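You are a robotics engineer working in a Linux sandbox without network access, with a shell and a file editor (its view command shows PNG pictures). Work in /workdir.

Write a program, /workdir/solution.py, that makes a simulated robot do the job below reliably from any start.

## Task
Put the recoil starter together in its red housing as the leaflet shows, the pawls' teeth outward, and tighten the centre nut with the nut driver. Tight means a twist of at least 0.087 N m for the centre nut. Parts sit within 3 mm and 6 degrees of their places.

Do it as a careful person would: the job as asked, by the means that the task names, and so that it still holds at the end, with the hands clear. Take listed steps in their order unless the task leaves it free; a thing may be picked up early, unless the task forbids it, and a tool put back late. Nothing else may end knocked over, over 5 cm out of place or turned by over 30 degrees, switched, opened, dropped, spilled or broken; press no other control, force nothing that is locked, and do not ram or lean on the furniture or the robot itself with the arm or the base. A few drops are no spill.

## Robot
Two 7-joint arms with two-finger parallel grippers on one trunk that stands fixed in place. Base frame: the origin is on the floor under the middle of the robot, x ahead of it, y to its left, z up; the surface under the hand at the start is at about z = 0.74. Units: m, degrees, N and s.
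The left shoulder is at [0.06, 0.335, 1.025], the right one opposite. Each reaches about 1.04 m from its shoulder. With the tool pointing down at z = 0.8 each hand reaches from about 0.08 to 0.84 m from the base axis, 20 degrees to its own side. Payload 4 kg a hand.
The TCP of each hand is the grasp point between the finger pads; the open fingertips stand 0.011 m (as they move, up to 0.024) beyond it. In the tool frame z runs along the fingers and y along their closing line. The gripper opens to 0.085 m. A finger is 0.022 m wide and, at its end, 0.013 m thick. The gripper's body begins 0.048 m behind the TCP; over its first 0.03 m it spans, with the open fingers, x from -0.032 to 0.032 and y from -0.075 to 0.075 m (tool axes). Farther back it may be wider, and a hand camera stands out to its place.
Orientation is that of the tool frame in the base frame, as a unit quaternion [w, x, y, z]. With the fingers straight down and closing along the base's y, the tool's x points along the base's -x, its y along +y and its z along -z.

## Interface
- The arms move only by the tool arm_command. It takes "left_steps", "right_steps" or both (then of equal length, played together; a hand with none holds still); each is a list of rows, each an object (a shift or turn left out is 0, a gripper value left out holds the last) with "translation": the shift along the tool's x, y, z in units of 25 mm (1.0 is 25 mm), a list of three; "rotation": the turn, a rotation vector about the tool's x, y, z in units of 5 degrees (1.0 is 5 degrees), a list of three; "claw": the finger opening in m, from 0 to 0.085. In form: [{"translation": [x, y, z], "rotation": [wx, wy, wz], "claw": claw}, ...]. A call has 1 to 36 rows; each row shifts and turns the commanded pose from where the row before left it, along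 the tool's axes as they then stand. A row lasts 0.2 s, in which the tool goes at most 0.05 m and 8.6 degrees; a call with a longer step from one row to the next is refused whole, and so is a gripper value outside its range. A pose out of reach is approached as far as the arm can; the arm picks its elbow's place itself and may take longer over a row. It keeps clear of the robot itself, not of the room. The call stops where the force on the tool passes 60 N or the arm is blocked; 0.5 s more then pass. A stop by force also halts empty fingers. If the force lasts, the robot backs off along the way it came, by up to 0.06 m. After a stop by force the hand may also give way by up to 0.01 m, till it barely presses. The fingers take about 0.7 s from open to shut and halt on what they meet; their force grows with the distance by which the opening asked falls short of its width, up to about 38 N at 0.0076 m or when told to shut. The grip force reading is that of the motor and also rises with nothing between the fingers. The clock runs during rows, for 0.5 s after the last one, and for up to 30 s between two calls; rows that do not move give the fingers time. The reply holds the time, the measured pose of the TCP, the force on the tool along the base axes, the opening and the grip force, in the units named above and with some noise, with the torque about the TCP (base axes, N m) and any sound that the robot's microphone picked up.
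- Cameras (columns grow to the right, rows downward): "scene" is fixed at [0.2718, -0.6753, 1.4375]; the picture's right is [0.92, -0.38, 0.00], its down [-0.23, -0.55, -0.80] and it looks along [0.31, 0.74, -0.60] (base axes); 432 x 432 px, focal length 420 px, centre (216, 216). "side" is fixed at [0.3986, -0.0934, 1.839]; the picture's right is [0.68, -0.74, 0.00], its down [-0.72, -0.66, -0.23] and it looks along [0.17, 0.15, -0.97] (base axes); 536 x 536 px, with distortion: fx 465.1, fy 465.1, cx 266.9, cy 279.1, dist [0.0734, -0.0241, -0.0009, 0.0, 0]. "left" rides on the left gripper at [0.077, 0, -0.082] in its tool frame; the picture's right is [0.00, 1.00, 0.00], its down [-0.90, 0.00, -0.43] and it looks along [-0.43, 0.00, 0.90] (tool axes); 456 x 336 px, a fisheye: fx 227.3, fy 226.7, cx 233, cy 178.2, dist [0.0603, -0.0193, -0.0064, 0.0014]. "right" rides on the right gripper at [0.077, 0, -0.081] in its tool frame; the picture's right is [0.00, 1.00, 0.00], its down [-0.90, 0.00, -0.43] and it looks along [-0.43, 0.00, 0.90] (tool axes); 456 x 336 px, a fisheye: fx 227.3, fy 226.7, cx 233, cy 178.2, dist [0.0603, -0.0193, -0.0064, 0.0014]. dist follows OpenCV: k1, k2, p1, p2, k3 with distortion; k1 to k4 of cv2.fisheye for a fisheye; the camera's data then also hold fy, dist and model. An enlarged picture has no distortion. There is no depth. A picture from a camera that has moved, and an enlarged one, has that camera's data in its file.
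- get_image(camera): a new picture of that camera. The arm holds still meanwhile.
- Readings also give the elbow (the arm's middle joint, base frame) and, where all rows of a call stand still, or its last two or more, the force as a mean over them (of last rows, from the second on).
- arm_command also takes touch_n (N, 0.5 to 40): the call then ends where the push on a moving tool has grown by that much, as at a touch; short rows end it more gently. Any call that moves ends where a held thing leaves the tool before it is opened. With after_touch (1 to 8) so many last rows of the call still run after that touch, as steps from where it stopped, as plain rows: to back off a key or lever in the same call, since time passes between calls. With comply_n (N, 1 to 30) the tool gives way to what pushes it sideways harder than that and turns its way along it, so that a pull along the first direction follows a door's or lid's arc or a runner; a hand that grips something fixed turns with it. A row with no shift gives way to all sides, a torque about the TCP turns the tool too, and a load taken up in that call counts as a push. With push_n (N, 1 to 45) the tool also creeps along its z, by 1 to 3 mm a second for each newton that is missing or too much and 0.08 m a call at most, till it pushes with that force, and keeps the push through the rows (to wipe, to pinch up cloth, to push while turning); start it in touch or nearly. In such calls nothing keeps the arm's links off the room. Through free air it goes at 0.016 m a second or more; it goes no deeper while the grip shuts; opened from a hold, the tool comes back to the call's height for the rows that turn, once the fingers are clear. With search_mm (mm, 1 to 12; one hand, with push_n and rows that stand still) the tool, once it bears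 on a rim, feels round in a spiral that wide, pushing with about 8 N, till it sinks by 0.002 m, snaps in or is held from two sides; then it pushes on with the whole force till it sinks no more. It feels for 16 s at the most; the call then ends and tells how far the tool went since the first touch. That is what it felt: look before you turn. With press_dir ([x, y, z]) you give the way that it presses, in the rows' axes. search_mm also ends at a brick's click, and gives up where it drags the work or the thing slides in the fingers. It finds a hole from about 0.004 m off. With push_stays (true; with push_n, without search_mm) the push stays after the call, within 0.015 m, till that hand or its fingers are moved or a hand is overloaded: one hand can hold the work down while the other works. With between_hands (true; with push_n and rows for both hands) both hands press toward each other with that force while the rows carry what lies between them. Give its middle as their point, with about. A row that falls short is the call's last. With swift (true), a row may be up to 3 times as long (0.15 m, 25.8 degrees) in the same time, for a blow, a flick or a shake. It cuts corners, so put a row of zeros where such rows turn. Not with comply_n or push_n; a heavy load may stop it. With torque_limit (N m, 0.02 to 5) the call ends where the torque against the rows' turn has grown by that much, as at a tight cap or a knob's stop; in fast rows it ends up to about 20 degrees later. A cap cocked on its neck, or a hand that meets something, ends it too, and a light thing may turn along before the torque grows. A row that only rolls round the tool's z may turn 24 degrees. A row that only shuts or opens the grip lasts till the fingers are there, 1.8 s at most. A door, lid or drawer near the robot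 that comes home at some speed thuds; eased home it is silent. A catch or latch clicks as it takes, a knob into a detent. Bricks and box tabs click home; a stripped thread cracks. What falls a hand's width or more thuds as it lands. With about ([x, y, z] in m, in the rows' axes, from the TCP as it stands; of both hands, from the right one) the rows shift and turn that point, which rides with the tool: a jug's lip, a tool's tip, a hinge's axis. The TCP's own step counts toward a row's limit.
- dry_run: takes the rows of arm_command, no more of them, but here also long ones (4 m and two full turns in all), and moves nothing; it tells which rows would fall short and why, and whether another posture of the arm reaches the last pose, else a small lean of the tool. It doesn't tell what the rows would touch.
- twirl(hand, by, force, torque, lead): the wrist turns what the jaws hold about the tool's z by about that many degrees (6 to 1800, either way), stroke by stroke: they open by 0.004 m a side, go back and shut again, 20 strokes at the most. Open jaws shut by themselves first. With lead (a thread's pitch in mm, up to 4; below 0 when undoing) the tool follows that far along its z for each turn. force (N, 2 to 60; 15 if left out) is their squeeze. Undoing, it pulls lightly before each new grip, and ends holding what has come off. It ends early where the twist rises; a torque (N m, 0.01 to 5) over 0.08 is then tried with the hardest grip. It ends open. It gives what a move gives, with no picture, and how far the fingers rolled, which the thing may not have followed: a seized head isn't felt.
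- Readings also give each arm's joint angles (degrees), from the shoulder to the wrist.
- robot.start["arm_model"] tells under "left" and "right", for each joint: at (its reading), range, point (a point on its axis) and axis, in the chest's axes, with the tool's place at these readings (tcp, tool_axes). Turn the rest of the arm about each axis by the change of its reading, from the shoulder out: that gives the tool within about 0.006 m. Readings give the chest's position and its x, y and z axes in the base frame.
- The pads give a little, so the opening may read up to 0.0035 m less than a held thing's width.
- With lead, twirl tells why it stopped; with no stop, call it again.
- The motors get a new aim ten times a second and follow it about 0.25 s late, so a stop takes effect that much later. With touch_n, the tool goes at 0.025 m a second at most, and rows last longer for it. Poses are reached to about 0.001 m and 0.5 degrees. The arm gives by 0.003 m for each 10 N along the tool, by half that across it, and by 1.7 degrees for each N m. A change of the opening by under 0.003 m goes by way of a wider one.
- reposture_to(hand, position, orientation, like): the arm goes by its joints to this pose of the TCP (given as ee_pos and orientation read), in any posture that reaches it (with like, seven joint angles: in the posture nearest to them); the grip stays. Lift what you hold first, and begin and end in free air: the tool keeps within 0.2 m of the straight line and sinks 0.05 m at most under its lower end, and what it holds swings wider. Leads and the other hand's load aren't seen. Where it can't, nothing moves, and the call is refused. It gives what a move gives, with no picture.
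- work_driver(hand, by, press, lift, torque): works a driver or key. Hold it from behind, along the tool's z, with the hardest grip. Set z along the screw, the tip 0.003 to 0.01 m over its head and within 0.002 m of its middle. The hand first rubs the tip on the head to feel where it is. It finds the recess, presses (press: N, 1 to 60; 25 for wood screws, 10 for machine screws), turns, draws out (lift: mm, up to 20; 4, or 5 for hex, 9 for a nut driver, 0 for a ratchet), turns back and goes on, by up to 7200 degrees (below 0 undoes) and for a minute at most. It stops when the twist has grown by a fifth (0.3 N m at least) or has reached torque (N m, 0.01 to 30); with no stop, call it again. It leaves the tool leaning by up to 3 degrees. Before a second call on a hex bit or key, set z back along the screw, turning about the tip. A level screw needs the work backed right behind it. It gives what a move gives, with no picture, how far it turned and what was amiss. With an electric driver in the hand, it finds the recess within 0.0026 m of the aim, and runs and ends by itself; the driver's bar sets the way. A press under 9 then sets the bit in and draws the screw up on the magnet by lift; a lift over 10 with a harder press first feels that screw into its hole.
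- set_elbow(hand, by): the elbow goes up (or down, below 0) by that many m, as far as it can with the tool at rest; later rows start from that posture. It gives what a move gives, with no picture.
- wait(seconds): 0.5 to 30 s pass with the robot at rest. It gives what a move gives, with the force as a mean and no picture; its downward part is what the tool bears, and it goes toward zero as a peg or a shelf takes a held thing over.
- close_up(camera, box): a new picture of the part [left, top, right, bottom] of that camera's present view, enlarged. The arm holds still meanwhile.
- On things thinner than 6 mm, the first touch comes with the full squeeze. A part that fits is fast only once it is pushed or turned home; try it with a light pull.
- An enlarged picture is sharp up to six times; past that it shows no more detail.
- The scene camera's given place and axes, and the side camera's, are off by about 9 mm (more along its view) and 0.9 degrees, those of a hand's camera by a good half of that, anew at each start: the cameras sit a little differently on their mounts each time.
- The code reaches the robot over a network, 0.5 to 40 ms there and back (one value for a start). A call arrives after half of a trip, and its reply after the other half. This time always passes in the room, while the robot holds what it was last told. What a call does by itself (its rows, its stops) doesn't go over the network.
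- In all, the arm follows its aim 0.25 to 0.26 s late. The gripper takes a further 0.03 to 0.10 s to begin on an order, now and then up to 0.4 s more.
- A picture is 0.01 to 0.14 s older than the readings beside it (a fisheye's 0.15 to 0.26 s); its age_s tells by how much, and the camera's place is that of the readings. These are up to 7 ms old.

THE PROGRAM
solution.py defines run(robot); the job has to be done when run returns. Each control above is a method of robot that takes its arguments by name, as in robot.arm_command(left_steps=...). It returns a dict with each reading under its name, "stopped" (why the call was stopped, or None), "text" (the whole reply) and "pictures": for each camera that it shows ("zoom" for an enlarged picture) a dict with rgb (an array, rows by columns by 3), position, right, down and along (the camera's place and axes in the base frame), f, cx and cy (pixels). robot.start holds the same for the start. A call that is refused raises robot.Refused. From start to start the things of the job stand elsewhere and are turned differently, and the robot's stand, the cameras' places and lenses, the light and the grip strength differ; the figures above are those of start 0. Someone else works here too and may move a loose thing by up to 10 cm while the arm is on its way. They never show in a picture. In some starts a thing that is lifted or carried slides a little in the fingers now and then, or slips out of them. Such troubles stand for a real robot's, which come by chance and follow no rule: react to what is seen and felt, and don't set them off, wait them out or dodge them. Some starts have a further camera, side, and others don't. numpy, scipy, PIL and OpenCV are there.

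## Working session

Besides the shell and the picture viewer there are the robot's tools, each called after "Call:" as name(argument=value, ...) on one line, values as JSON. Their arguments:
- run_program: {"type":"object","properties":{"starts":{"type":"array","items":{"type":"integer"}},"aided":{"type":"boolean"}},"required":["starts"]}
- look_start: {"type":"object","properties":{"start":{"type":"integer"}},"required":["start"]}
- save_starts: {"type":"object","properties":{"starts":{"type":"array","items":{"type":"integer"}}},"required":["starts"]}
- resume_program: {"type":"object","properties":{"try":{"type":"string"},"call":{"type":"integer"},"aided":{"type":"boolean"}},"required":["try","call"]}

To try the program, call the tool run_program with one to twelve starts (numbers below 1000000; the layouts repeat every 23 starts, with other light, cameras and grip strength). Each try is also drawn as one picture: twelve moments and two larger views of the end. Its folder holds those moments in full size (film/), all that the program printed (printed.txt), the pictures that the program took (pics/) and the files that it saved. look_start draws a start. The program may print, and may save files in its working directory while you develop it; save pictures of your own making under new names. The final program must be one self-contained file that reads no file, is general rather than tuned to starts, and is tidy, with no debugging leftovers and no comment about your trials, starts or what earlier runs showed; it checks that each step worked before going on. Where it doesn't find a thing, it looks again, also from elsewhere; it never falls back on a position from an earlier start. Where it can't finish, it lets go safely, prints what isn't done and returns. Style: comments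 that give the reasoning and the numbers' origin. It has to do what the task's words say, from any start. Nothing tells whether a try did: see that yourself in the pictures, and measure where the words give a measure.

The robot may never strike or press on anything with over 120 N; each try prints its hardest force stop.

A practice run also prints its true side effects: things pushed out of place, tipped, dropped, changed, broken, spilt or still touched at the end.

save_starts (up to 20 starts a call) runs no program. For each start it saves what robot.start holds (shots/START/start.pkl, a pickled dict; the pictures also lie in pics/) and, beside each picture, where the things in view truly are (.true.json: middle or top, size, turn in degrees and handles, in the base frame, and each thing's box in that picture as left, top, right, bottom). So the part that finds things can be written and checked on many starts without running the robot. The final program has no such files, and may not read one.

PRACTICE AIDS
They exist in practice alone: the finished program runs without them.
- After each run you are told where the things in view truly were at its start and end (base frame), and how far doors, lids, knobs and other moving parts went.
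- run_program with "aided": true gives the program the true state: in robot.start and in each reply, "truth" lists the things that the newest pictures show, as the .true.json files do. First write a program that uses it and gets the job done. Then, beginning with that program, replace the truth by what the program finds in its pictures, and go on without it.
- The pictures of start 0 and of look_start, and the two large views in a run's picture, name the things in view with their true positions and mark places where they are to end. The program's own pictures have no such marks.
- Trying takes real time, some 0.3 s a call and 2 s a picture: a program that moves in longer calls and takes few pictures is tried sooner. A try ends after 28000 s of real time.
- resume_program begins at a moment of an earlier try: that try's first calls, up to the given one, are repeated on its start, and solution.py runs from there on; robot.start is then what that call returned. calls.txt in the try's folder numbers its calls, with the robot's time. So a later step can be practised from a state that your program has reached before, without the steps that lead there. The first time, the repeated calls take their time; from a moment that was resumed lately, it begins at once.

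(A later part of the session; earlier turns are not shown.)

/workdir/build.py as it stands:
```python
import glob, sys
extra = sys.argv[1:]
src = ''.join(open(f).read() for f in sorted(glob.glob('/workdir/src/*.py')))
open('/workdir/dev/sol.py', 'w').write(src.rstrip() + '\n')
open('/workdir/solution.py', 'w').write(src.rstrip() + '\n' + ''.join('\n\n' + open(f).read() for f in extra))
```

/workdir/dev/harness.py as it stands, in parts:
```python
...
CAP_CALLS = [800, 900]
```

Call:
run_program(starts=[20,21,22])

```text
start 20: the program ran to its end; ended at 951 s after 442 calls; force stops 0; side effects: none; picture: runs/060_start20/film.png
truly, at the start (base frame, m): spring cassette middle [0.741, 0.327, 0.746], turned 52.0 degrees; blue thrust washer middle [0.614, -0.207, 0.766], turned -69.0 degrees; rope reel middle [0.562, 0.337, 0.755], turned -54.0 degrees; orange pawl middle [0.527, -0.41, 0.747], turned 2.0 degrees; orange pawl middle [0.75, -0.335, 0.747], turned 69.0 degrees; friction spring middle [0.703, 0.025, 0.758], turned 135.0 degrees; guide plate middle [0.862, -0.266, 0.746], turned -122.0 degrees; steel washer middle [0.636, -0.263, 0.765], turned -69.0 degrees; starter parts holder middle [0.589, -0.281, 0.752], turned -69.0 degrees
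truly, at the end (base frame, m): spring cassette middle [0.605, 0.0, 0.762], turned 22.0 degrees; blue thrust washer middle [0.605, -0.001, 0.77], turned -51.0 degrees; rope reel middle [0.605, 0.0, 0.788], turned -92.0 degrees; orange pawl middle [0.606, 0.032, 0.805], turned 88.0 degrees; orange pawl middle [0.605, -0.032, 0.805], turned -91.0 degrees; friction spring middle [0.605, 0.0, 0.808], turned 55.0 degrees; guide plate middle [0.605, 0.0, 0.82], turned -107.0 degrees; steel washer middle [0.605, -0.001, 0.827], turned -51.0 degrees; centre nut middle [0.605, 0.0, 0.83], turned 160.0 degrees; starter parts holder middle [0.589, -0.281, 0.752], turned -69.0 degrees
Trying again, as the fingers did not close on the centre nut as planned.
Trying again, as the fingers did not close on the centre nut as planned.
The starter is assembled and its nut is tight.

start 21: the program ran to its end; ended at 1487 s after 654 calls; force stops 0; side effects: none; picture: runs/060_start21/film.png
truly, at the start (base frame, m): spring cassette middle [0.74, 0.227, 0.746], turned 28.0 degrees; blue thrust washer middle [0.637, -0.218, 0.766], turned -102.0 degrees; rope reel middle [0.577, 0.255, 0.755], turned 42.0 degrees; orange pawl middle [0.691, -0.417, 0.747], turned -90.0 degrees; orange pawl middle [0.784, -0.214, 0.747], turned -26.0 degrees; friction spring middle [0.836, -0.222, 0.746], turned 7.0 degrees; guide plate middle [0.777, -0.353, 0.746], turned -77.0 degrees; steel washer middle [0.624, -0.277, 0.765], turned -102.0 degrees; centre nut middle [0.545, -0.36, 0.758], turned -153.0 degrees; starter parts holder middle [0.575, -0.266, 0.752], turned -102.0 degrees
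truly, at the end (base frame, m): spring cassette middle [0.605, 0.0, 0.762], turned 12.0 degrees; blue thrust washer middle [0.605, 0.001, 0.77], turned -88.0 degrees; rope reel middle [0.605, 0.0, 0.788], turned 90.0 degrees; orange pawl middle [0.605, -0.032, 0.805], turned -90.0 degrees; orange pawl middle [0.606, 0.031, 0.805], turned 90.0 degrees; friction spring middle [0.605, 0.0, 0.808], turned -71.0 degrees; guide plate middle [0.606, 0.0, 0.82], turned -55.0 degrees; steel washer middle [0.605, 0.0, 0.827], turned -87.0 degrees; centre nut middle [0.605, 0.0, 0.831], turned 105.0 degrees; starter parts holder middle [0.575, -0.266, 0.752], turned -102.0 degrees
The starter is assembled and its nut is tight.

start 22: the program ran to its end; ended at 1505 s after 632 calls; force stops 0; side effects: none; picture: runs/060_start22/film.png
truly, at the start (base frame, m): spring cassette middle [0.847, 0.282, 0.746], turned -75.0 degrees; blue thrust washer middle [0.635, -0.207, 0.766], turned -84.0 degrees; rope reel middle [0.571, 0.243, 0.755], turned -4.0 degrees; orange pawl middle [0.53, -0.309, 0.763], turned -109.0 degrees; orange pawl middle [0.759, -0.148, 0.747], turned 71.0 degrees; friction spring middle [0.693, -0.231, 0.75], turned -84.0 degrees; guide plate middle [0.771, -0.304, 0.746], turned -27.0 degrees; steel washer middle [0.642, -0.267, 0.765], turned -84.0 degrees; starter parts holder middle [0.592, -0.272, 0.752], turned -84.0 degrees
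truly, at the end (base frame, m): spring cassette middle [0.605, -0.001, 0.762], turned -101.0 degrees; blue thrust washer middle [0.605, 0.0, 0.77], turned -69.0 degrees; rope reel middle [0.606, 0.0, 0.788], turned -93.0 degrees; orange pawl middle [0.604, -0.031, 0.805], turned -93.0 degrees; orange pawl middle [0.607, 0.033, 0.805], turned 87.0 degrees; friction spring middle [0.605, 0.001, 0.808], turned 111.0 degrees; guide plate middle [0.606, 0.0, 0.82], turned -18.0 degrees; steel washer middle [0.605, 0.001, 0.827], turned -93.0 degrees; centre nut middle [0.605, 0.0, 0.831], turned -12.0 degrees; starter parts holder middle [0.592, -0.272, 0.752], turned -84.0 degrees
Trying again, as the friction spring is no longer where it was.
Trying again, as the friction spring was not where it was thought to be.
The starter is assembled and its nut is tight.
```

View /workdir/runs/060_start20/film.png

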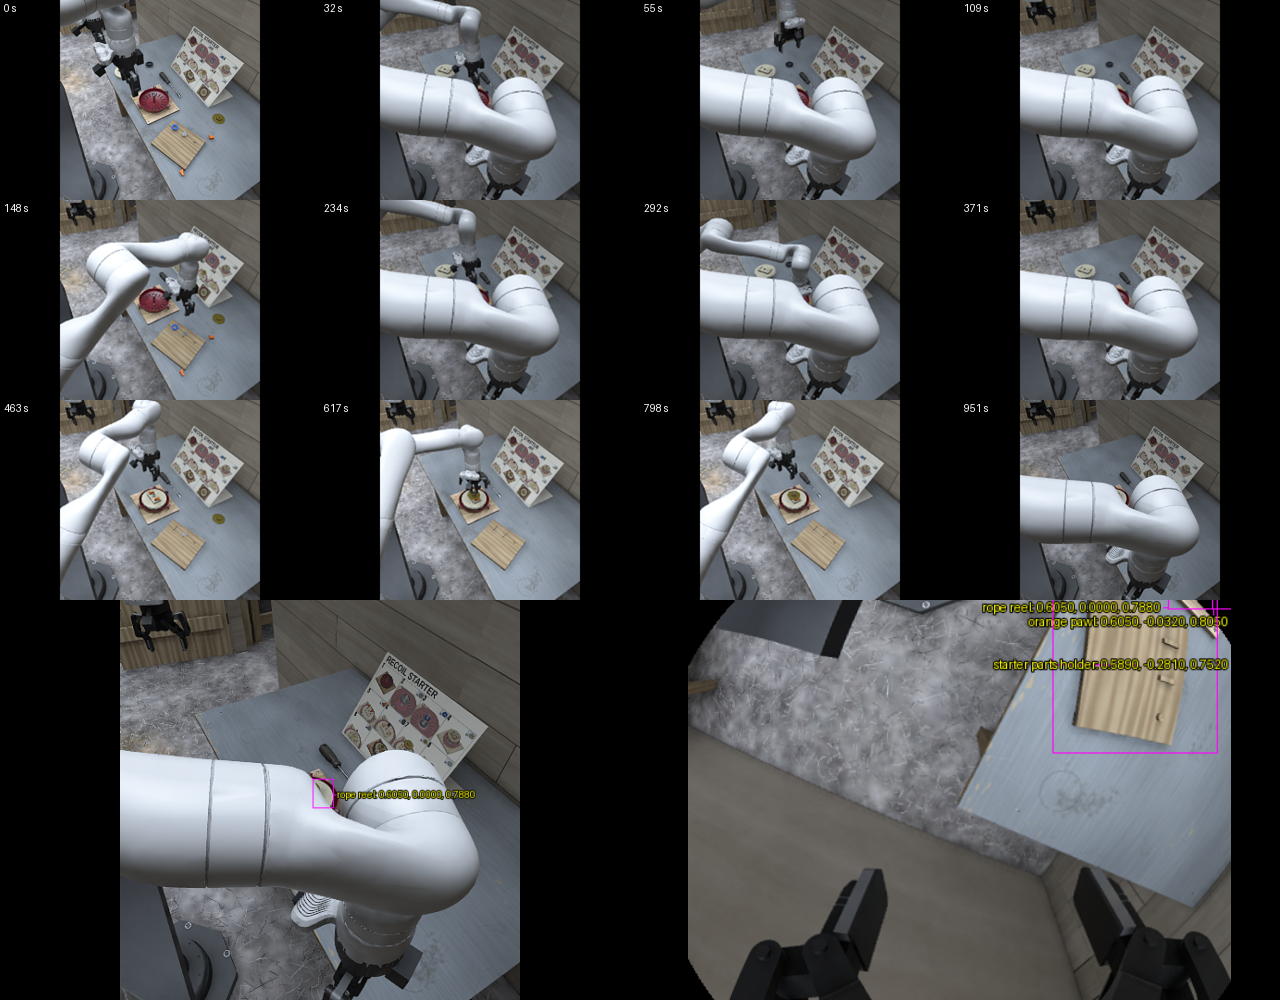

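```bash
cd /workdir; for s in 20 21 22; do echo == $s; awk '{print $1,$2,$3}' runs/060_start$s/calls.txt | head -3; cut -c1-160 runs/060_start$s/calls.txt | grep -ciE 'twirl'; done; sed -n 1,12p runs/060_start21/calls.txt | cut -c1-200
```

```text
== 20
1 2.3 s
2 4.7 s
3 8.9 s
4
== 21
1 3.5 s
2 6.9 s
3 11.0 s
4
== 22
1 3.9 s
2 6.3 s
3 10.4 s
5
1 3.5 s reposture_to
2 6.9 s reposture_to
3 11.0 s arm_command
4 11.0 s get_image
5 13.3 s arm_command
6 13.4 s close_up
7 17.8 s arm_command
8 17.8 s close_up
9 22.2 s arm_command
10 22.2 s close_up
11 26.0 s arm_command
12 26.1 s close_up
```

```bash
cd /workdir; for s in 20 21 22; do echo == $s; ls runs/060_start$s | tr '\n' ' '; echo; awk '{print $4}' runs/060_start$s/calls.txt | sort | uniq -c | tr '\n' ' '; echo; grep -n twirl runs/060_start$s/calls.txt | cut -c1-100; ls runs/060_start$s/pics | grep png | tail -5 | tr '\n' ' '; ls runs/060_start$s/pics | wc -l; done; cat mont.py
```

```text
== 20
calls.txt film film.png pics printed.txt solution.py 
    314 arm_command     115 close_up       7 get_image       2 reposture_to       4 twirl 
316:316 616.8 s twirl
330:330 686.3 s twirl
331:331 754.4 s twirl
332:332 765.1 s twirl
449_zoom.png 471_zoom.png 473_zoom.png 476_zoom.png 478_zoom.png 252
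== 21
calls.txt film film.png pics printed.txt solution.py 
    404 arm_command     225 close_up      19 get_image       2 reposture_to       4 twirl 
544:544 1182.4 s twirl
557:557 1250.9 s twirl
558:558 1315.4 s twirl
559:559 1325.8 s twirl
673_zoom.png 696_zoom.png 698_zoom.png 700_zoom.png 702_zoom.png 496
== 22
calls.txt film film.png pics printed.txt solution.py 
    398 arm_command     208 close_up      19 get_image       2 reposture_to       5 twirl 
507:507 1155.0 s twirl
520:520 1224.4 s twirl
521:521 1286.5 s twirl
522:522 1311.3 s twirl
523:523 1322.8 s twirl
647_zoom.png 669_zoom.png 671_zoom.png 673_zoom.png 675_zoom.png 462
import sys, cv2, numpy as np
def montage(ims, cols, out, size=None):
    if size: ims=[cv2.resize(i,(size,int(size*i.shape[0]/i.shape[1])),interpolation=cv2.INTER_CUBIC) for i in ims]
    h=max(i.shape[0] for i in ims); w=max(i.shape[1] for i in ims)
    rows=(len(ims)+cols-1)//cols
    M=np.zeros((rows*h,cols*w,3),np.uint8)
    for k,i in enumerate(ims):
        if i.ndim==2: i=np.dstack([i]*3)
        M[(k//cols)*h:(k//cols)*h+i.shape[0],(k%cols)*w:(k%cols)*w+i.shape[1]]=i
    cv2.imwrite(out,M)
if __name__=='__main__':
    out=sys.argv[1]; cols=int(sys.argv[2]); size=int(sys.argv[3])
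    ims=[]
    for f in sys.argv[4:]:
        i=cv2.imread(f)
        cv2.putText(i,'/'.join(f.split('/')[-3:]).replace('pics/','').replace('.png',''),(3,14),cv2.FONT_HERSHEY_SIMPLEX,0.45,(0,255,255),1)
        ims.append(i)
    montage(ims,cols,out,size or None)
```

View /workdir/runs/060_start21/film.png

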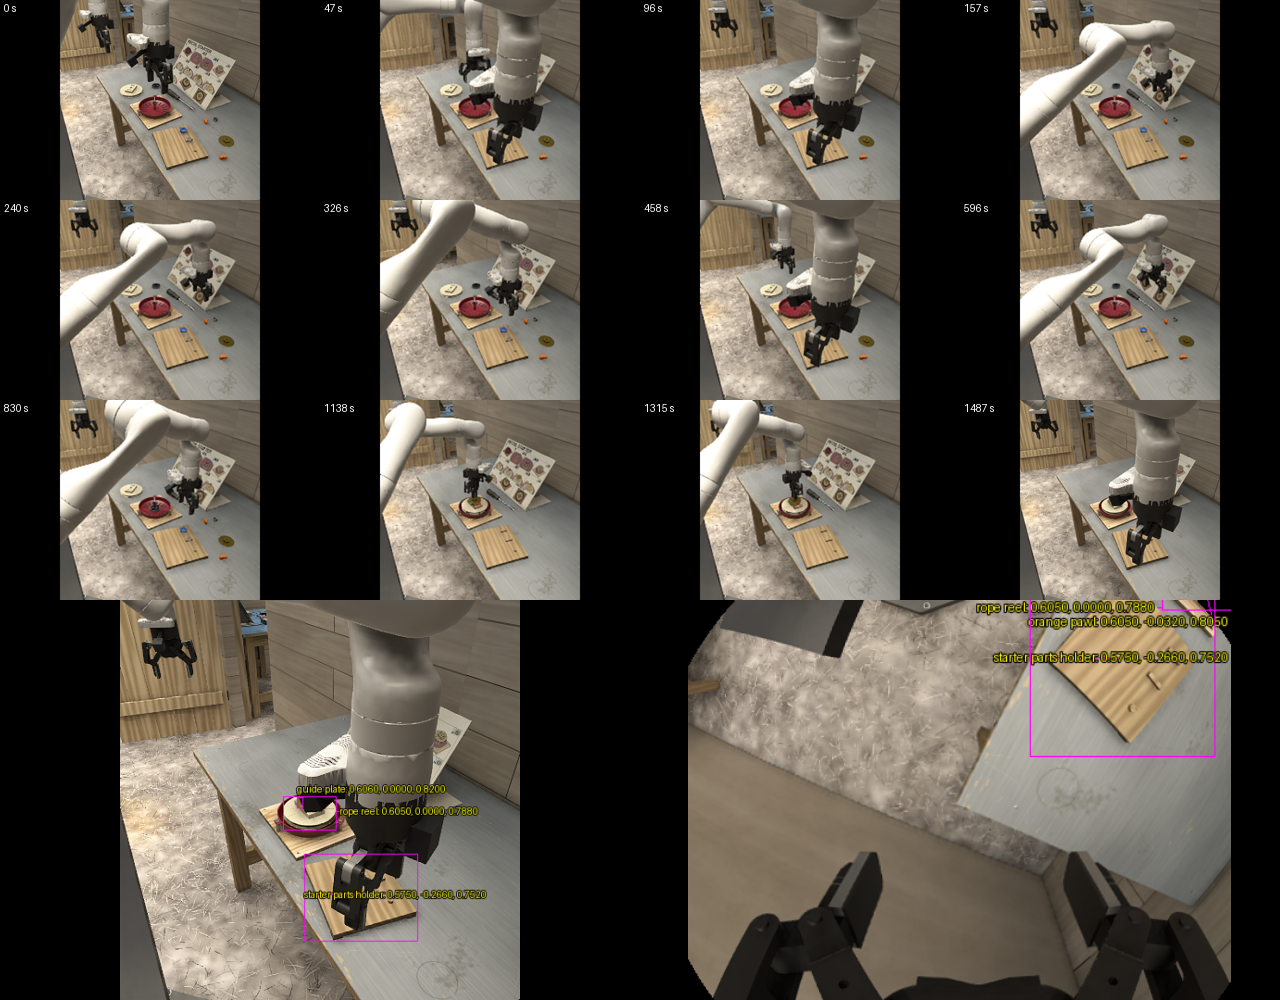

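```bash
cd /workdir; grep -n get_image runs/060_start21/calls.txt | cut -d: -f2 | tr '\n' ';'; echo; grep -n get_image runs/060_start22/calls.txt | cut -d: -f2 | tr '\n' ';'; echo; cat src/e_bench.py; cat dev/harness.py
```

```text
4 11.0 s get_image;23 52.5 s get_image;28 54.9 s get_image;33 57.3 s get_image;39 64.3 s get_image;44 66.7 s get_image;49 69.1 s get_image;180 538.1 s get_image;185 540.3 s get_image;190 542.5 s get_image;196 549.4 s get_image;201 551.7 s get_image;206 553.9 s get_image;297 735.5 s get_image;302 737.9 s get_image;307 740.3 s get_image;313 747.8 s get_image;318 751.0 s get_image;323 753.5 s get_image;
4 10.4 s get_image;23 52.1 s get_image;28 54.5 s get_image;33 56.9 s get_image;39 64.5 s get_image;44 66.8 s get_image;49 69.2 s get_image;269 690.6 s get_image;274 692.9 s get_image;279 695.3 s get_image;285 702.2 s get_image;290 704.5 s get_image;295 706.9 s get_image;347 901.3 s get_image;352 903.5 s get_image;357 905.6 s get_image;363 912.7 s get_image;368 914.8 s get_image;373 917.0 s get_image;
# ------------------------------------------------------------------------------------------------- bench

CLEAR = 0.55    # the agreement at which a part is believed even in an odd place or attitude
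LEANING = 8     # degrees by which a part must be tilted to count as leaning on something
TOO_LOW = 10 * MM       # how much too low a part may seem where its shadow is taken for its lower edge
TABLE_FRONT, TABLE_SIDE = 0.16, 0.6     # how far the table's edges are from the post of the screwed-down housing


class Thing:
    def __init__(self, shape, pose):
        self.shape, self.pose = shape, pose
        self.measured = False       # seen from close by, and not disturbed since
        self.seated = False

    @property
    def centre(self):
        return self.shape.centre(self.pose)

    @property
    def bottom(self):
        return self.shape.lowest(self.pose)

    @property
    def rest(self):
        return min(self.shape.rests, key=lambda rest: angle(self.pose[:3, :3] @ rest.down, -Z))

    @property
    def tilt(self):
        return angle(self.pose[:3, :3] @ self.rest.down, -Z)

    def skin(self):
        return apply(self.pose, self.shape.skin)

    def distance(self, P):
        return self.shape.distance(apply(inv(self.pose), P))


class Bench:
    """What is known of the table and the things on it."""

    def __init__(self, housing_pose):
        self.housing = Thing(HOUSING, housing_pose)
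        self.table = housing_pose[2, 3]
        self.things = [self.housing]
        self.mishaps = []       # the tool's poses in grips that went wrong

    def on_post(self, height):
        return apply(self.housing.pose, Z * height * MM)

    def near(self, point, radius, ignore=None):
        return [thing for thing in self.things
                if thing is not ignore and flat_distance(thing.centre, point) < radius + thing.shape.radius]

    def support(self, point, ignore=None):
        """The height of the topmost thing under a point, and that thing (None for the table)."""
        plumb = np.array([*point[:2], self.table]) + np.outer(np.arange(0.1, 0, -0.25 * MM), Z)
        tops = [(plumb[thing.distance(plumb) < 1e-6, 2].max(initial=0), thing) for thing in self.near(point, 0, ignore)]
        return max([(self.table, None), *tops], key=lambda top: top[0])

    def room(self, thing):
        """How far a thing is from touching a neighbour, as far as it comes near one; below 0 where they cut."""
        skin = thing.skin()
        return min((min(other.distance(skin).min(), thing.distance(other.skin()).min())
                    for other in self.near(thing.centre, thing.shape.radius, thing)), default=1.0)

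    def is_clear(self, tool, boxes, gap, ignore=None):
        """Whether the gripper's boxes stay above everything, with a gap to every side."""
        corners = apply(tool, box_corners(boxes))
        lows = corners[:, 2].reshape(-1, 8).min(1)
        shifts = gap * np.array([X, -X, Y, -Y])[:, None]
        for thing in self.near(tool[:3, 3], 0.2, ignore):
            skin = thing.skin()
            exposed = boxes[lows < skin[:, 2].max()]
            if len(exposed):
                skin = skin[(skin[:, 2] > lows.min()) & (np.abs(apply(inv(tool), skin)[:, :2]) < 0.12).all(1)]
                skin = skin[box_distance(apply(inv(tool), skin), exposed) < gap]
                if (thing.distance(corners + shifts).min() < 0
                        or (box_distance(apply(inv(tool), skin + shifts), exposed) < 0).any()):
                    return False
        return lows.min() > self.table

    def has_failed(self, tool):
        """Whether much the same grip has gone wrong twice."""
        changes = [inv(tool) @ other for other in self.mishaps]
        return sum(np.linalg.norm(T[:3, 3]) < 0.015 and min(abs(T[1, 1]), T[2, 2]) > 0.97 for T in changes) > 1

    def free_spots(self, thing):
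        """Flat places on the table or the holder with room for a thing and for fingers all round it."""
        post = self.on_post(0)
        xs = np.arange(0.04 + thing.shape.radius - TABLE_FRONT, 0.2, 0.01)
        grid = post + np.array(list(itertools.product(xs, np.arange(0.15 - TABLE_SIDE, TABLE_SIDE - 0.15, 0.01), [0])))
        edges = np.vstack([other.skin() for other in self.things if other is not thing])
        room = cKDTree(edges[:, :2]).query(grid[:, :2])[0]
        for spot in grid[room > thing.shape.radius + 25 * MM]:
            floor, support = self.support(spot, thing)
            if support is None or support.shape is HOLDER:
                yield np.array([*spot[:2], floor])

    def blockers(self, point, ignore=None):
        """What may hide the edges of a part that lies at a point."""
        return [(thing.shape, thing.pose) for thing in self.near(point, 0.04, ignore)
                if thing.shape not in (HOLDER, LEAFLET)]

    def identify(self, shape, views, guess, reach, lost):
        """Looks for a part near a guess in a pair of close views. Returns (agreement, thing)."""
        blockers, floor = self.blockers(guess), self.support(guess)[0]

        def likeliest(leaning):
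            tolerance = max(0.7 * MM, 0.05 * shape.radius * leaning)
            step = min(12, math.degrees(3.4 * tolerance / shape.radius))
            poses = [shape.resting(R, guess, floor) for R in shape.attitudes(step, leaning)]
            results = locate(shape, poses, views, reach, tolerance, 10 if leaning else 3, blockers)
            return max(results, key=lambda result: result[0] * (shape.lowest(result[1]) > self.table - TOO_LOW))

        score, T = likeliest(False)
        if 0.2 < score < 0.7 or self.room(Thing(shape, T)) < -2 * MM:      # it may lean on something
            other_score, other = likeliest(True)
            log('  leaning?', round(score, 2), round(other_score, 2), round(Thing(shape, other).tilt), shape.centre(other))
            propped = self.room(Thing(shape, other)) < 3 * MM
            if other_score > max(score + (0.04 if propped else 0.15), CLEAR):
                score, T = other_score, other
        if shape is CASSETTE:       # its outline is the same either way up
            up, down = sorted((T, turned(T, turn(T[:3, 0], 180), shape.centre(T))), key=lambda T: -T[2, 2])
            log('  coils', agreement(COILS, up, views, blockers))
            T = up if agreement(COILS, up, views, blockers) > 0.35 else down
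        thing = self.settle(Thing(shape, T), views, blockers)
        # It neither sinks into the table or a neighbour, nor floats.
        sound = -4 * MM < min(thing.bottom - self.table, self.room(thing)) < 6 * MM
        return score * (sound and self.is_plausible(thing, lost and score > CLEAR)), thing

    def settle(self, thing, views, blockers):
        """Two views give the height only to a millimetre or two, so a flat part takes it from what bears it."""
        shape, floor = thing.shape, self.support(thing.centre)[0]
        if thing.tilt < LEANING and -TOO_LOW < thing.bottom - floor < 5 * MM:
            sight = np.mean([view.eye for view in views], axis=0) - thing.centre
            point = thing.centre + sight / sight[2] * (floor - thing.bottom)
            R = swing(thing.pose[:3, :3] @ thing.rest.down, -Z) @ thing.pose[:3, :3]
            flat = Thing(shape, fit(shape, shape.resting(R, point, floor), views, LYING, blockers=blockers))
            if (agreement(shape, flat.pose, views, blockers) > 0.8 * agreement(shape, thing.pose, views, blockers)
                    and self.room(flat) > -2 * MM):
                return flat
        return thing

    def land(self, shape, T, eye):
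        """Slides a sighted pose along the line of sight till its middle is over something that can bear it."""
        centre = shape.centre(T)
        for height in self.table + np.arange(66, -1, -2) * MM:
            point = centre + (eye - centre) / (eye[2] - centre[2]) * (height - shape.lowest(T))
            floor = self.support(point)[0]
            if floor > height - 1.5 * MM:
                return Thing(shape, shape.resting(T[:3, :3], point, min(floor, height + 2 * MM)))

    def is_plausible(self, thing, lost):
        """Rules out the leaflet's drawings, the housing's screws, and the hubs and holes of other parts.

        A lost part may have fallen anywhere, so it may also hang on the post or lie on something small."""
        shape, support = thing.shape, self.support(thing.centre)[1]
        if thing.centre[0] < self.on_post(0)[0] - TABLE_FRONT - 0.01:
            return False
        if shape is not PAWL and any(flat_distance(thing.centre, screw) < 3.5 * MM
                                     for screw in apply(self.housing.pose, SCREWS)):
            return False
        base = support.shape if support else HOLDER
        if base is LEAFLET or not lost and (base is DRIVER or base.radius < shape.radius):
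            return False
        return all(flat_distance(thing.centre, other.centre) > max(6 * MM, shape.radius / 2)
                   for other in self.things if other.shape is shape or not (lost or other.shape is HOLDER))

    def sightings(self, shape, views, count, lost):
        """So many things of this shape that the views may show, the likeliest first."""
        found = []
        for _, T, view in sorted(self.spots(shape, views, lost), key=lambda spot: -spot[0])[:400]:
            thing = self.land(shape, T, view.eye)
            if (all(flat_distance(thing.centre, other.centre) > shape.radius for other in found)
                    and self.is_plausible(thing, lost) and (lost or self.room(thing) > -4 * MM)):
                found.append(thing)
                if len(found) == count:
                    break
        return found

    def spots(self, shape, views, leaning):
        tolerance = float(np.clip(0.06 * shape.radius, 0.8 * MM, 4 * MM))
        step = min(15, math.degrees(3 * tolerance / shape.radius))
        rotations = shape.attitudes(step)
        if leaning and shape.height < 0.6 * shape.radius:        # the flat discs look quite different then
            rotations += shape.attitudes(2 * step, leaning)
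        around = np.round(regular(1.5 * min(shape.radius, 0.04) / tolerance, 32)).astype(int)
        for view in views:
            if shape is PAWL and is_warm(view.rgb).sum() < 50:
                continue
            known = [view.edges(thing.shape, thing.pose)[1:] for thing in self.things]
            known = [np.vstack(part) for part in zip(*known)]
            poses = [shape.resting(R, view.target, self.table + 6 * MM) for R in rotations]
            maps, shifts = search(shape, poses, view, view.radius, tolerance)
            best = maps.max(0)
            peaks = np.argwhere((best >= cv2.dilate(best, np.ones((9, 9), np.uint8))) & (best > 0.3))
            for peak in sorted(peaks, key=lambda peak: -best[tuple(peak)])[:8 if shape.radius > 0.025 else 80]:
                k = maps[:, peak[0], peak[1]].argmax()
                T = shifted(poses[k], shifts[tuple(peak)])
                # Long straight edges fit a shape just as well a little farther on; a real part does not.
                beside = maps[k][tuple(np.clip(peak + around, 0, len(best) - 1).T)].max()
                if shape is not PAWL or is_warm(lookup(view.rgb, view.project(PAWL.centre(T))[None, None]))[0, 0]:
                    merit = novelty(shape, T, view, known, tolerance) + standout(shape, T, view)
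                    yield merit - 0.4 * max(beside, 0), T, view

    def confirm(self, thing, tiles):
        """Enters a large thing if the tiles round it bear it out. The nearly square holder is tried all four ways."""
        shape, tiles = thing.shape, [view for view in tiles if flat_distance(view.target, thing.centre) < 0.22]
        starts = [turned(thing.pose, turn(Z, yaw), thing.centre) for yaw in range(0, 360, 90 if shape is HOLDER else 360)]
        poses = [refine(shape, start, tiles, 20 * MM, 5) for start in starts if tiles]
        scores = [agreement(shape, pose, tiles) * len(tiles) for pose in poses]
        log('confirm', shape.name, np.round(scores, 2))
        if max(scores, default=0) < 0.7:
            return None
        thing.pose = poses[int(np.argmax(scores))]
        self.things.append(thing)
        return thing

    def add_leaflet(self, views):
        """Finds the leaflet, which stands behind the housing and faces the robot, by its lower edge."""
        if any(thing.shape is LEAFLET for thing in self.things):
            return
        foot = self.on_post(0) + 0.3 * X
        poses = [frame(turn(Z, yaw) @ turn(Y, -LEAFLET_SLOPE), foot) for yaw in range(-30, 31, 2)]
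        searches = [search(LEAFLET, poses, view, 0.2, 4 * MM) for view in views]
        total = sum(maps for maps, _ in searches)
        k, i, j = np.unravel_index(total.argmax(), total.shape)
        if total[k, i, j] > 1:      # it shows in three or four views, with about 0.7 in each
            self.things.append(Thing(LEAFLET, shifted(poses[k], searches[0][1][i, j])))


import pickle, os, glob, time, traceback
np.set_printoptions(suppress=True, linewidth=200, precision=2)
CALLS, JOB, LAST = [0], [], {}
LOGFILE = open('log.txt', 'w')
def fmt(x):
    if isinstance(x, np.ndarray) and x.shape == (3,) and np.abs(x).max() < 1.2 and x[2] > .7 and x[0] > .3: return np.round(x, 4).tolist()
    return round(float(x), 4) if isinstance(x, float) else x
def log(*a):
    builtin_print('[%d %.0f]' % (CALLS[0], JOB[0].link.readings['t'] if JOB else 0), *map(fmt, a), flush=True, file=LOGFILE)
import builtins; builtin_print = builtins.print
def print(*a):
    log('!!', *a); builtin_print('[%d]' % CALLS[0], *a, flush=True)
_call = Link.call
def _counted(self, control, **k):
    CALLS[0] += 1
    r = _call(self, control, **k)
    if r.get('truth') is not None and r.get('pictures'): LAST['truth'] = r['truth']
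    if r.get('stopped'): log('  stop', control, r['stopped'][:60] if 'as much as was asked' in r['stopped'] else r['stopped'])
    for key in r:
        if 'sound' in key or 'heard' in key: log('  SOUND', r[key])
    return r
Link.call = _counted
_init = Workshop.__init__
def _init2(self, robot):
    _init(self, robot); JOB.append(self)
Workshop.__init__ = _init2
SH = {v.name: v for v in list(globals().values()) if isinstance(v, Shape)}
TRUE = {HOLDER: 'holder', REEL: 'reel', PLATE: 'plate', CASSETTE: 'cassette', BLUE_WASHER: 'blue', STEEL_WASHER: 'steel', PAWL: 'pawl', SPRING: 'friction', NUT: 'centre nut', DRIVER: 'driver', LEAFLET: 'leaflet'}
def seen(job, shape):
    return [(t['centre'], t['yaw'], t.get('tilt')) for t in LAST.get('truth', []) if TRUE[shape] in t['name']]
def stock_report(job):
    return ''.join('\n      %s %s rest %d' % (t.shape.name, t.centre.round(3).tolist(), t.shape.rests.index(t.rest)) for t in job.bench.things)
def checkpoint(job, left):
    st = dict(things=[(t.shape.name, t.pose, t.measured, t.seated) for t in job.bench.things], hands={h.side: (h.mount, h.camera_turn, h.aim, h.lens, h.shoulder) for h in job.hands}, first=job.hands[0].side, calls=CALLS[0], left=left)
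    pickle.dump(st, open(f'state_{CALLS[0]}.pkl', 'wb')); log('CHECKPOINT', left, 'cpu', round(time.process_time()))
save = checkpoint
def restore(cls, robot, path, call=None):
    st = pickle.load(open(path, 'rb'))
    job = cls.__new__(cls); job.link = Link(robot); job.hands = []; job.wide_views, job.tiles = [], []
    for side in (st['first'], 'left' if st['first'] == 'right' else 'right'):
        h = Hand.__new__(Hand); h.astray = False; h.link, h.side, h.sign, h.grip = job.link, side, 1 if side == 'left' else -1, None
        h.mount, h.camera_turn, h.aim, h.lens, h.shoulder = st['hands'][side]; job.hands.append(h)
    job.bench = Bench(st['things'][0][1])
    for n, T, m, s in st['things'][1:]:
        t = Thing(SH[n], T); t.measured, t.seated = m, s; job.bench.things.append(t)
    CALLS[0] = call or st['calls']; JOB.append(job); job.left = st.get('left')
    if call:
        for h in job.hands: h.aim = h.pose
    return job
def go_on(robot, path):
    job = restore(Job, robot, path)
    steps = list(job.steps())[-job.left:]
    while steps:
        job.persevere(steps.pop(0)[1]); checkpoint(job, len(steps))
    job.withdraw()
def tail(r):
    return {k: v for k, v in r.items() if not k.startswith(('left', 'right', 'chest')) and k not in ('t', 'text', 'truth', 'pictures') and v is not None}
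def true(r, name):
    return [(t['centre'], t['yaw'], t.get('tilt'), t['foot_top_z']) for t in r.get('truth', []) if name in t['name']]
def truth_of(job, *names):
    r = job.link.robot.get_image(camera='scene'); CALLS[0] += 1
    return [(true(r, n)[0][1], true(r, n)[0][3][0]) if true(r, n) else None for n in names]
DUMP = []
def dump():
    for t in DUMP:
        for v in t[3]: v.fields = {}
    pickle.dump([(a, b, c, [v.__dict__ for v in d], [(f.boxes, p) for f, p in e if isinstance(f, Fingers)]) for a, b, c, d, e in DUMP], open('dump.pkl', 'wb'))
KEPT = []
def keep(*a):
    KEPT.append([[{k: x for k, x in v.__dict__.items() if k not in ('fields', 'tones')} for v in t] if isinstance(t, list) else t for t in a])
    pickle.dump(KEPT[-1], open(f'kept_{CALLS[0]}.pkl', 'wb')); return ''
def plain(v): return {k: x for k, x in v.__dict__.items() if k not in ('fields', 'tones')}
_look = Hand.look
TRUTHS = {}
def _look2(self, *a):
    v = _look(self, *a); v.side, v.tool, v.opening = self.side, self.pose, self.opening
    for t in LAST.get('truth', []):
        if not any(flat_distance(t['centre'], u['centre']) < .01 for u in TRUTHS.setdefault(t['name'], [])): TRUTHS[t['name']].append(t)
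    return v
Hand.look = _look2
def keep_survey(job):
    pickle.dump(dict(housing=job.bench.housing.pose, wide=[plain(v) for v in job.wide_views], tiles=[plain(v) for v in job.tiles],
                     truth=[t for ts in TRUTHS.values() for t in ts], things=[(t.shape.name, t.pose, t.measured, t.seated) for t in job.bench.things]), open(f'survey_{CALLS[0]}.pkl', 'wb')); TRUTHS.clear()
def keep_look(job, shape, views, guess, reach, lost):
    pickle.dump(dict(shape=shape.name, views=[plain(v) for v in views], guess=guess, reach=reach, lost=lost, truth=[t for t in LAST.get('truth', []) if TRUE[shape] in t['name']],
                     things=[(t.shape.name, t.pose, t.measured, t.seated) for t in job.bench.things]), open(f'look_{CALLS[0]}.pkl', 'wb')); return ''
def _force(self):
    readings = self.link.readings
    return np.array(readings.get(self.side + '_mean force', readings[self.side + '_contact_force']))
Hand.force = property(_force)
class Cap(BaseException): pass
_call2 = Link.call
def _capped(self, control, **k):
    if CALLS[0] > CAP_CALLS[0] or time.process_time() > CAP_CALLS[1]:
        log('CAPPED'); raise Cap()
    return _call2(self, control, **k)
Link.call = _capped
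CAP_CALLS = [800, 900]
```

```bash
cd /workdir; cp solution.py final_v1.py; cat dev/r0.py; echo ---; cat > dev/r17.py <<'EOF'
CAP_CALLS[:] = [215, 900]
EOF
tail -20 dev/r0.py >/dev/null; python3 build.py dev/harness.py dev/r0.py dev/r17.py; tail -15 solution.py
```

```text
_run0 = run
def run(robot):
    try: _run0(robot)
    except Cap: builtin_print('capped')
---
def _capped(self, control, **k):
    if CALLS[0] > CAP_CALLS[0] or time.process_time() > CAP_CALLS[1]:
        log('CAPPED'); raise Cap()
    return _call2(self, control, **k)
Link.call = _capped
CAP_CALLS = [800, 900]


_run0 = run
def run(robot):
    try: _run0(robot)
    except Cap: builtin_print('capped')


CAP_CALLS[:] = [215, 900]
```

Call:
run_program(starts=[21], aided=true)

```text
start 21: the program ran to its end; ended at 442 s after 216 calls; force stops 0; side effects: none; picture: runs/061_start21/film.png
truly, at the start (base frame, m): spring cassette middle [0.74, 0.227, 0.746], turned 28.0 degrees; blue thrust washer middle [0.637, -0.218, 0.766], turned -102.0 degrees; rope reel middle [0.577, 0.255, 0.755], turned 42.0 degrees; orange pawl middle [0.691, -0.417, 0.747], turned -90.0 degrees; orange pawl middle [0.784, -0.214, 0.747], turned -26.0 degrees; friction spring middle [0.836, -0.222, 0.746], turned 7.0 degrees; guide plate middle [0.777, -0.353, 0.746], turned -77.0 degrees; steel washer middle [0.624, -0.277, 0.765], turned -102.0 degrees; centre nut middle [0.545, -0.36, 0.758], turned -153.0 degrees; starter parts holder middle [0.575, -0.266, 0.752], turned -102.0 degrees
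truly, at the end (base frame, m): spring cassette middle [0.605, 0.0, 0.762], turned 14.0 degrees; blue thrust washer middle [0.605, 0.001, 0.77], turned -79.0 degrees; rope reel middle [0.605, 0.0, 0.788], turned 93.0 degrees; orange pawl middle [0.607, -0.031, 0.805], turned -88.0 degrees; orange pawl middle [0.604, 0.032, 0.805], turned 92.0 degrees; friction spring middle [0.836, -0.222, 0.746], turned 7.0 degrees; guide plate middle [0.777, -0.353, 0.746], turned -77.0 degrees; steel washer middle [0.624, -0.277, 0.765], turned -102.0 degrees; centre nut middle [0.545, -0.36, 0.758], turned -153.0 degrees; nut driver middle [0.779, 0.012, 0.755], turned -84.0 degrees; starter parts holder middle [0.575, -0.266, 0.752], turned -102.0 degrees; leaflet middle [0.948, 0.067, 0.873], turned -93.0 degrees
capped
```

```bash
cd /workdir; cut -c1-200 runs/061_start21/log.txt | head -50
```

```text
[21 47] CHECKPOINT 14 cpu 5
[52 71] confirm holder [4.08 1.72 3.94 1.7 ]
[57 108] inspect rope reel 0.8 [0.5769, 0.2555, 0.7551] 0 0 [([0.577, 0.255, 0.755], 42.0, 0)] 
[62 125] inspect guide plate 0.92 [0.7766, -0.3533, 0.7462] 0 0 [([0.777, -0.353, 0.746], -77.0, 0)] 
[67 136]   coils 0.9672
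[67 136] inspect spring cassette 0.82 [0.7396, 0.2278, 0.7462] 0 0 [([0.74, 0.227, 0.746], 28.0, 0)] 
[67 136] confirm nut driver [2.04]
[72 155] inspect blue washer 0.93 [0.6372, -0.218, 0.7667] 0 0 [([0.637, -0.218, 0.766], -102.0, 0)] 
[76 163] inspect steel washer 0.86 [0.6247, -0.2766, 0.7652] 0 0 [([0.624, -0.277, 0.765], -102.0, 0)] 
[80 197] inspect pawl 0.85 [0.7841, -0.2143, 0.7477] 0 0 [([0.691, -0.417, 0.747], -90.0, 0), ([0.784, -0.214, 0.747], -26.0, 0)] 
[84 231] inspect pawl 0.89 [0.6911, -0.4171, 0.7477] 0 0 [([0.691, -0.417, 0.747], -90.0, 0), ([0.784, -0.214, 0.747], -26.0, 0)] 
[88 250] inspect friction spring 0.84 [0.8358, -0.2221, 0.7462] 0 0 [([0.836, -0.222, 0.746], 7.0, 0)] 
[92 260] inspect centre nut 0.7 [0.5451, -0.3596, 0.7583] 0 0 [([0.545, -0.36, 0.758], -153.0, 0)] 
[92 260] stock 
      housing [0.605, -0.0, 0.788] rest 0
      leaflet [0.996, 0.069, 0.831] rest 0
      holder [0.576, -0.265, 0.752] rest 0
      rope reel [0.577, 0.255, 0.755] rest 0
      guide plate [0.777, -0.353, 0.746] rest 0
      spring cassette [0.74, 0.228, 0.746] rest 0
      nut driver [0.776, 0.012, 0.754] rest 0
      blue washer [0.637, -0.218, 0.767] rest 0
      steel washer [0.625, -0.277, 0.765] rest 0
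      pawl [0.784, -0.214, 0.748] rest 0
      pawl [0.691, -0.417, 0.748] rest 0
      friction spring [0.836, -0.222, 0.746] rest 0
      centre nut [0.545, -0.36, 0.758] rest 0
[92 260] CHECKPOINT 13 cpu 148
[95 268] hover spring cassette 0.89 [1.06 0.08 0.  ]
[99 273] grip spring cassette [-0.8  -0.16  0.32] -0.8
[101 276] inhand spring cassette 0.82 [-0.43 -0.34  1.79] [-0.23  1.   -0.02] [0.6073, -0.0015, 0.8479] [([0.606, -0.002, 0.849], 10.0, 0)]
[107 284] insert spring cassette [0. 0.] 15.2 14.0 [ 4.4  0.1 -0.7] [ 0.06 -0.21]
[113 290] seat spring cassette 0.87 [ 0.09 -0.03 -1.56] 2.4 -0.2 [0.0, 0.0] [([0.605, 0.0, 0.762], 14.0, 0)]
[113 290] CHECKPOINT 12 cpu 150
[116 298] hover blue washer 0.96 [-0.57 -0.05 -0.  ]
[120 302] grip blue washer [ 0.64  0.12 -0.15] 0.0
[122 306] inhand blue washer 0.88 [-0.36 -0.3  -0.25] [ 0.16 -1.16  0.02] [0.6039, -0.0005, 0.8461] [([0.604, 0.0, 0.846], -84.0, 1)]
[128 313] insert blue washer [0. 0.] 1.3 1.4 [-3.1 -1.7  1. ] [ 0.79 -0.09]
[134 320] seat blue washer 0.9 [ 0.46  0.39 -0.84] 2.5 -0.1 [0.21, 0.2] [([0.605, 0.0, 0.77], -79.0, 0)]
[134 320] CHECKPOINT 11 cpu 152
[137 327] hover rope reel 0.86 [ 0.49 -0.17 -0.  ]
[141 332] grip rope reel [ 0.05 -0.22  0.09] 0.3
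[143 336] inhand rope reel 0.84 [ 0.   -0.42  0.14] [-0.28  0.45  0.13] [0.6028, 0.0001, 0.8596] [([0.602, 0.0, 0.86], 91.0, 0)]
[149 344] insert rope reel [0. 0.] 0.1 0.0 [ 0.1 -0.2  0.8] [ 0.32 -0.01]
[155 351] seat rope reel 0.86 [ 0.15  0.06 -0.36] 0.6 -0.4 [0.0, 0.0] [([0.605, -0.001, 0.788], 92.0, 0)]
[155 351] CHECKPOINT 10 cpu 153
[155 351] relocate pawl False right [0.7197, -0.2558, 0.7402]
[158 360] hover pawl 0.91 [-0.33 -0.25 -0.  ]
[163 365] grip pawl [-0.14  0.09 -0.16] 0.4
[165 368] inhand pawl 0.86 [-0.09  0.03  0.77] [-0.07  1.37  0.57] [0.7221, -0.2576, 0.762] [([0.691, -0.417, 0.747], -90.0, 0), ([0.722, -0.257, 0.763], -60.0, 1)]
```

```bash
cd /workdir; ls runs/060_start21/pics | grep png | sed -n 36,200p | tr '\n' ' '; echo; sed -n 53,180p runs/060_start21/calls.txt | awk '$4=="close_up"{printf "%s@%s ", $1,$2}'
```

```text
060_zoom.png 061_zoom.png 065_zoom.png 067_zoom.png 071_zoom.png 073_zoom.png 077_zoom.png 079_zoom.png 084_zoom.png 086_zoom.png 089_zoom.png 091_zoom.png 093_zoom.png 095_zoom.png 098_zoom.png 100_zoom.png 102_zoom.png 104_zoom.png 107_zoom.png 109_zoom.png 111_zoom.png 113_zoom.png 117_zoom.png 119_zoom.png 121_zoom.png 124_zoom.png 126_zoom.png 128_zoom.png 132_zoom.png 134_zoom.png 136_zoom.png 139_zoom.png 142_zoom.png 144_zoom.png 147_zoom.png 149_zoom.png 152_zoom.png 154_zoom.png 157_zoom.png 159_zoom.png 162_zoom.png 164_zoom.png 167_zoom.png 169_zoom.png 172_zoom.png 174_zoom.png 177_zoom.png 179_zoom.png 182_zoom.png 184_zoom.png 187_zoom.png 189_zoom.png 192_zoom.png 195_zoom.png 198_zoom.png 201_zoom.png 204_zoom.png 206_zoom.png 210_zoom.png 212_zoom.png 214_right.png 215_zoom.png 216_zoom.png 217_zoom.png 219_right.png 220_zoom.png 221_zoom.png 222_zoom.png 224_right.png 225_zoom.png 226_zoom.png 227_zoom.png 230_left.png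 231_zoom.png 232_zoom.png 233_zoom.png 235_left.png 236_zoom.png 237_zoom.png 238_zoom.png 240_left.png 241_zoom.png 242_zoom.png 243_zoom.png 247_zoom.png 249_zoom.png 251_zoom.png 253_zoom.png 256_zoom.png 258_zoom.png 261_zoom.png 264_zoom.png 266_zoom.png 268_zoom.png 271_zoom.png 273_zoom.png 276_zoom.png 278_zoom.png 281_zoom.png 283_zoom.png 286_zoom.png 288_zoom.png 291_zoom.png 293_zoom.png 296_zoom.png 298_zoom.png 301_zoom.png 303_zoom.png 306_zoom.png 308_zoom.png 310_zoom.png 312_zoom.png 316_zoom.png 322_zoom.png 332_zoom.png 334_zoom.png 336_left.png 337_zoom.png 338_zoom.png 339_zoom.png 341_left.png 342_zoom.png 343_zoom.png 344_zoom.png 346_left.png 347_zoom.png 348_zoom.png 349_zoom.png 353_right.png 354_zoom.png 355_zoom.png 356_zoom.png 358_right.png 359_zoom.png 360_zoom.png 361_zoom.png 363_right.png 364_zoom.png 365_zoom.png 366_zoom.png 370_zoom.png 372_zoom.png 375_zoom.png 377_zoom.png 380_zoom.png 382_zoom.png 384_zoom.png 390_zoom.png 404_zoom.png 406_zoom.png 409_zoom.png 415_zoom.png 425_zoom.png 427_zoom.png 431_zoom.png 433_zoom.png 435_zoom.png 443_zoom.png 451_zoom.png 453_zoom.png 455_zoom.png 461_zoom.png 470_zoom.png 472_zoom.png 474_zoom.png 
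55@99.4 57@101.3 60@115.1 62@117.0 65@124.8 67@127.5 70@142.5 72@144.4 74@146.3 76@148.2 78@151.9 80@153.9 82@157.4 84@159.3 86@161.5 88@163.4 90@167.3 92@169.2 94@171.1 96@173.1 99@180.2 101@182.2 103@185.5 105@187.4 107@191.0 109@193.0 112@204.9 114@206.8 116@209.7 118@211.8 120@239.6 122@241.5 124@273.4 126@275.4 128@290.4 130@292.3 132@307.4 134@309.3 136@325.6 138@327.6 140@344.4 142@346.4 144@362.7 146@364.7 148@382.1 150@384.1 152@406.8 154@408.7 156@433.5 158@435.4 161@456.3 163@458.2 166@481.6 168@483.6 171@504.4 173@506.3 176@532.5 178@534.4 
```

```bash
cd /workdir; P=runs/060_start21/pics; python3 mont.py v/m21.png 8 200 $(for n in 065 067 071 073 077 079 084 086 089 091 093 095 098 100 102 104 107 109 111 113 117 119 121 124 126 128 132 134 136 139 142 144 147 149 152 154 157 159 162 164; do echo $P/${n}_zoom.png; done)
```

```text
(no output)
```

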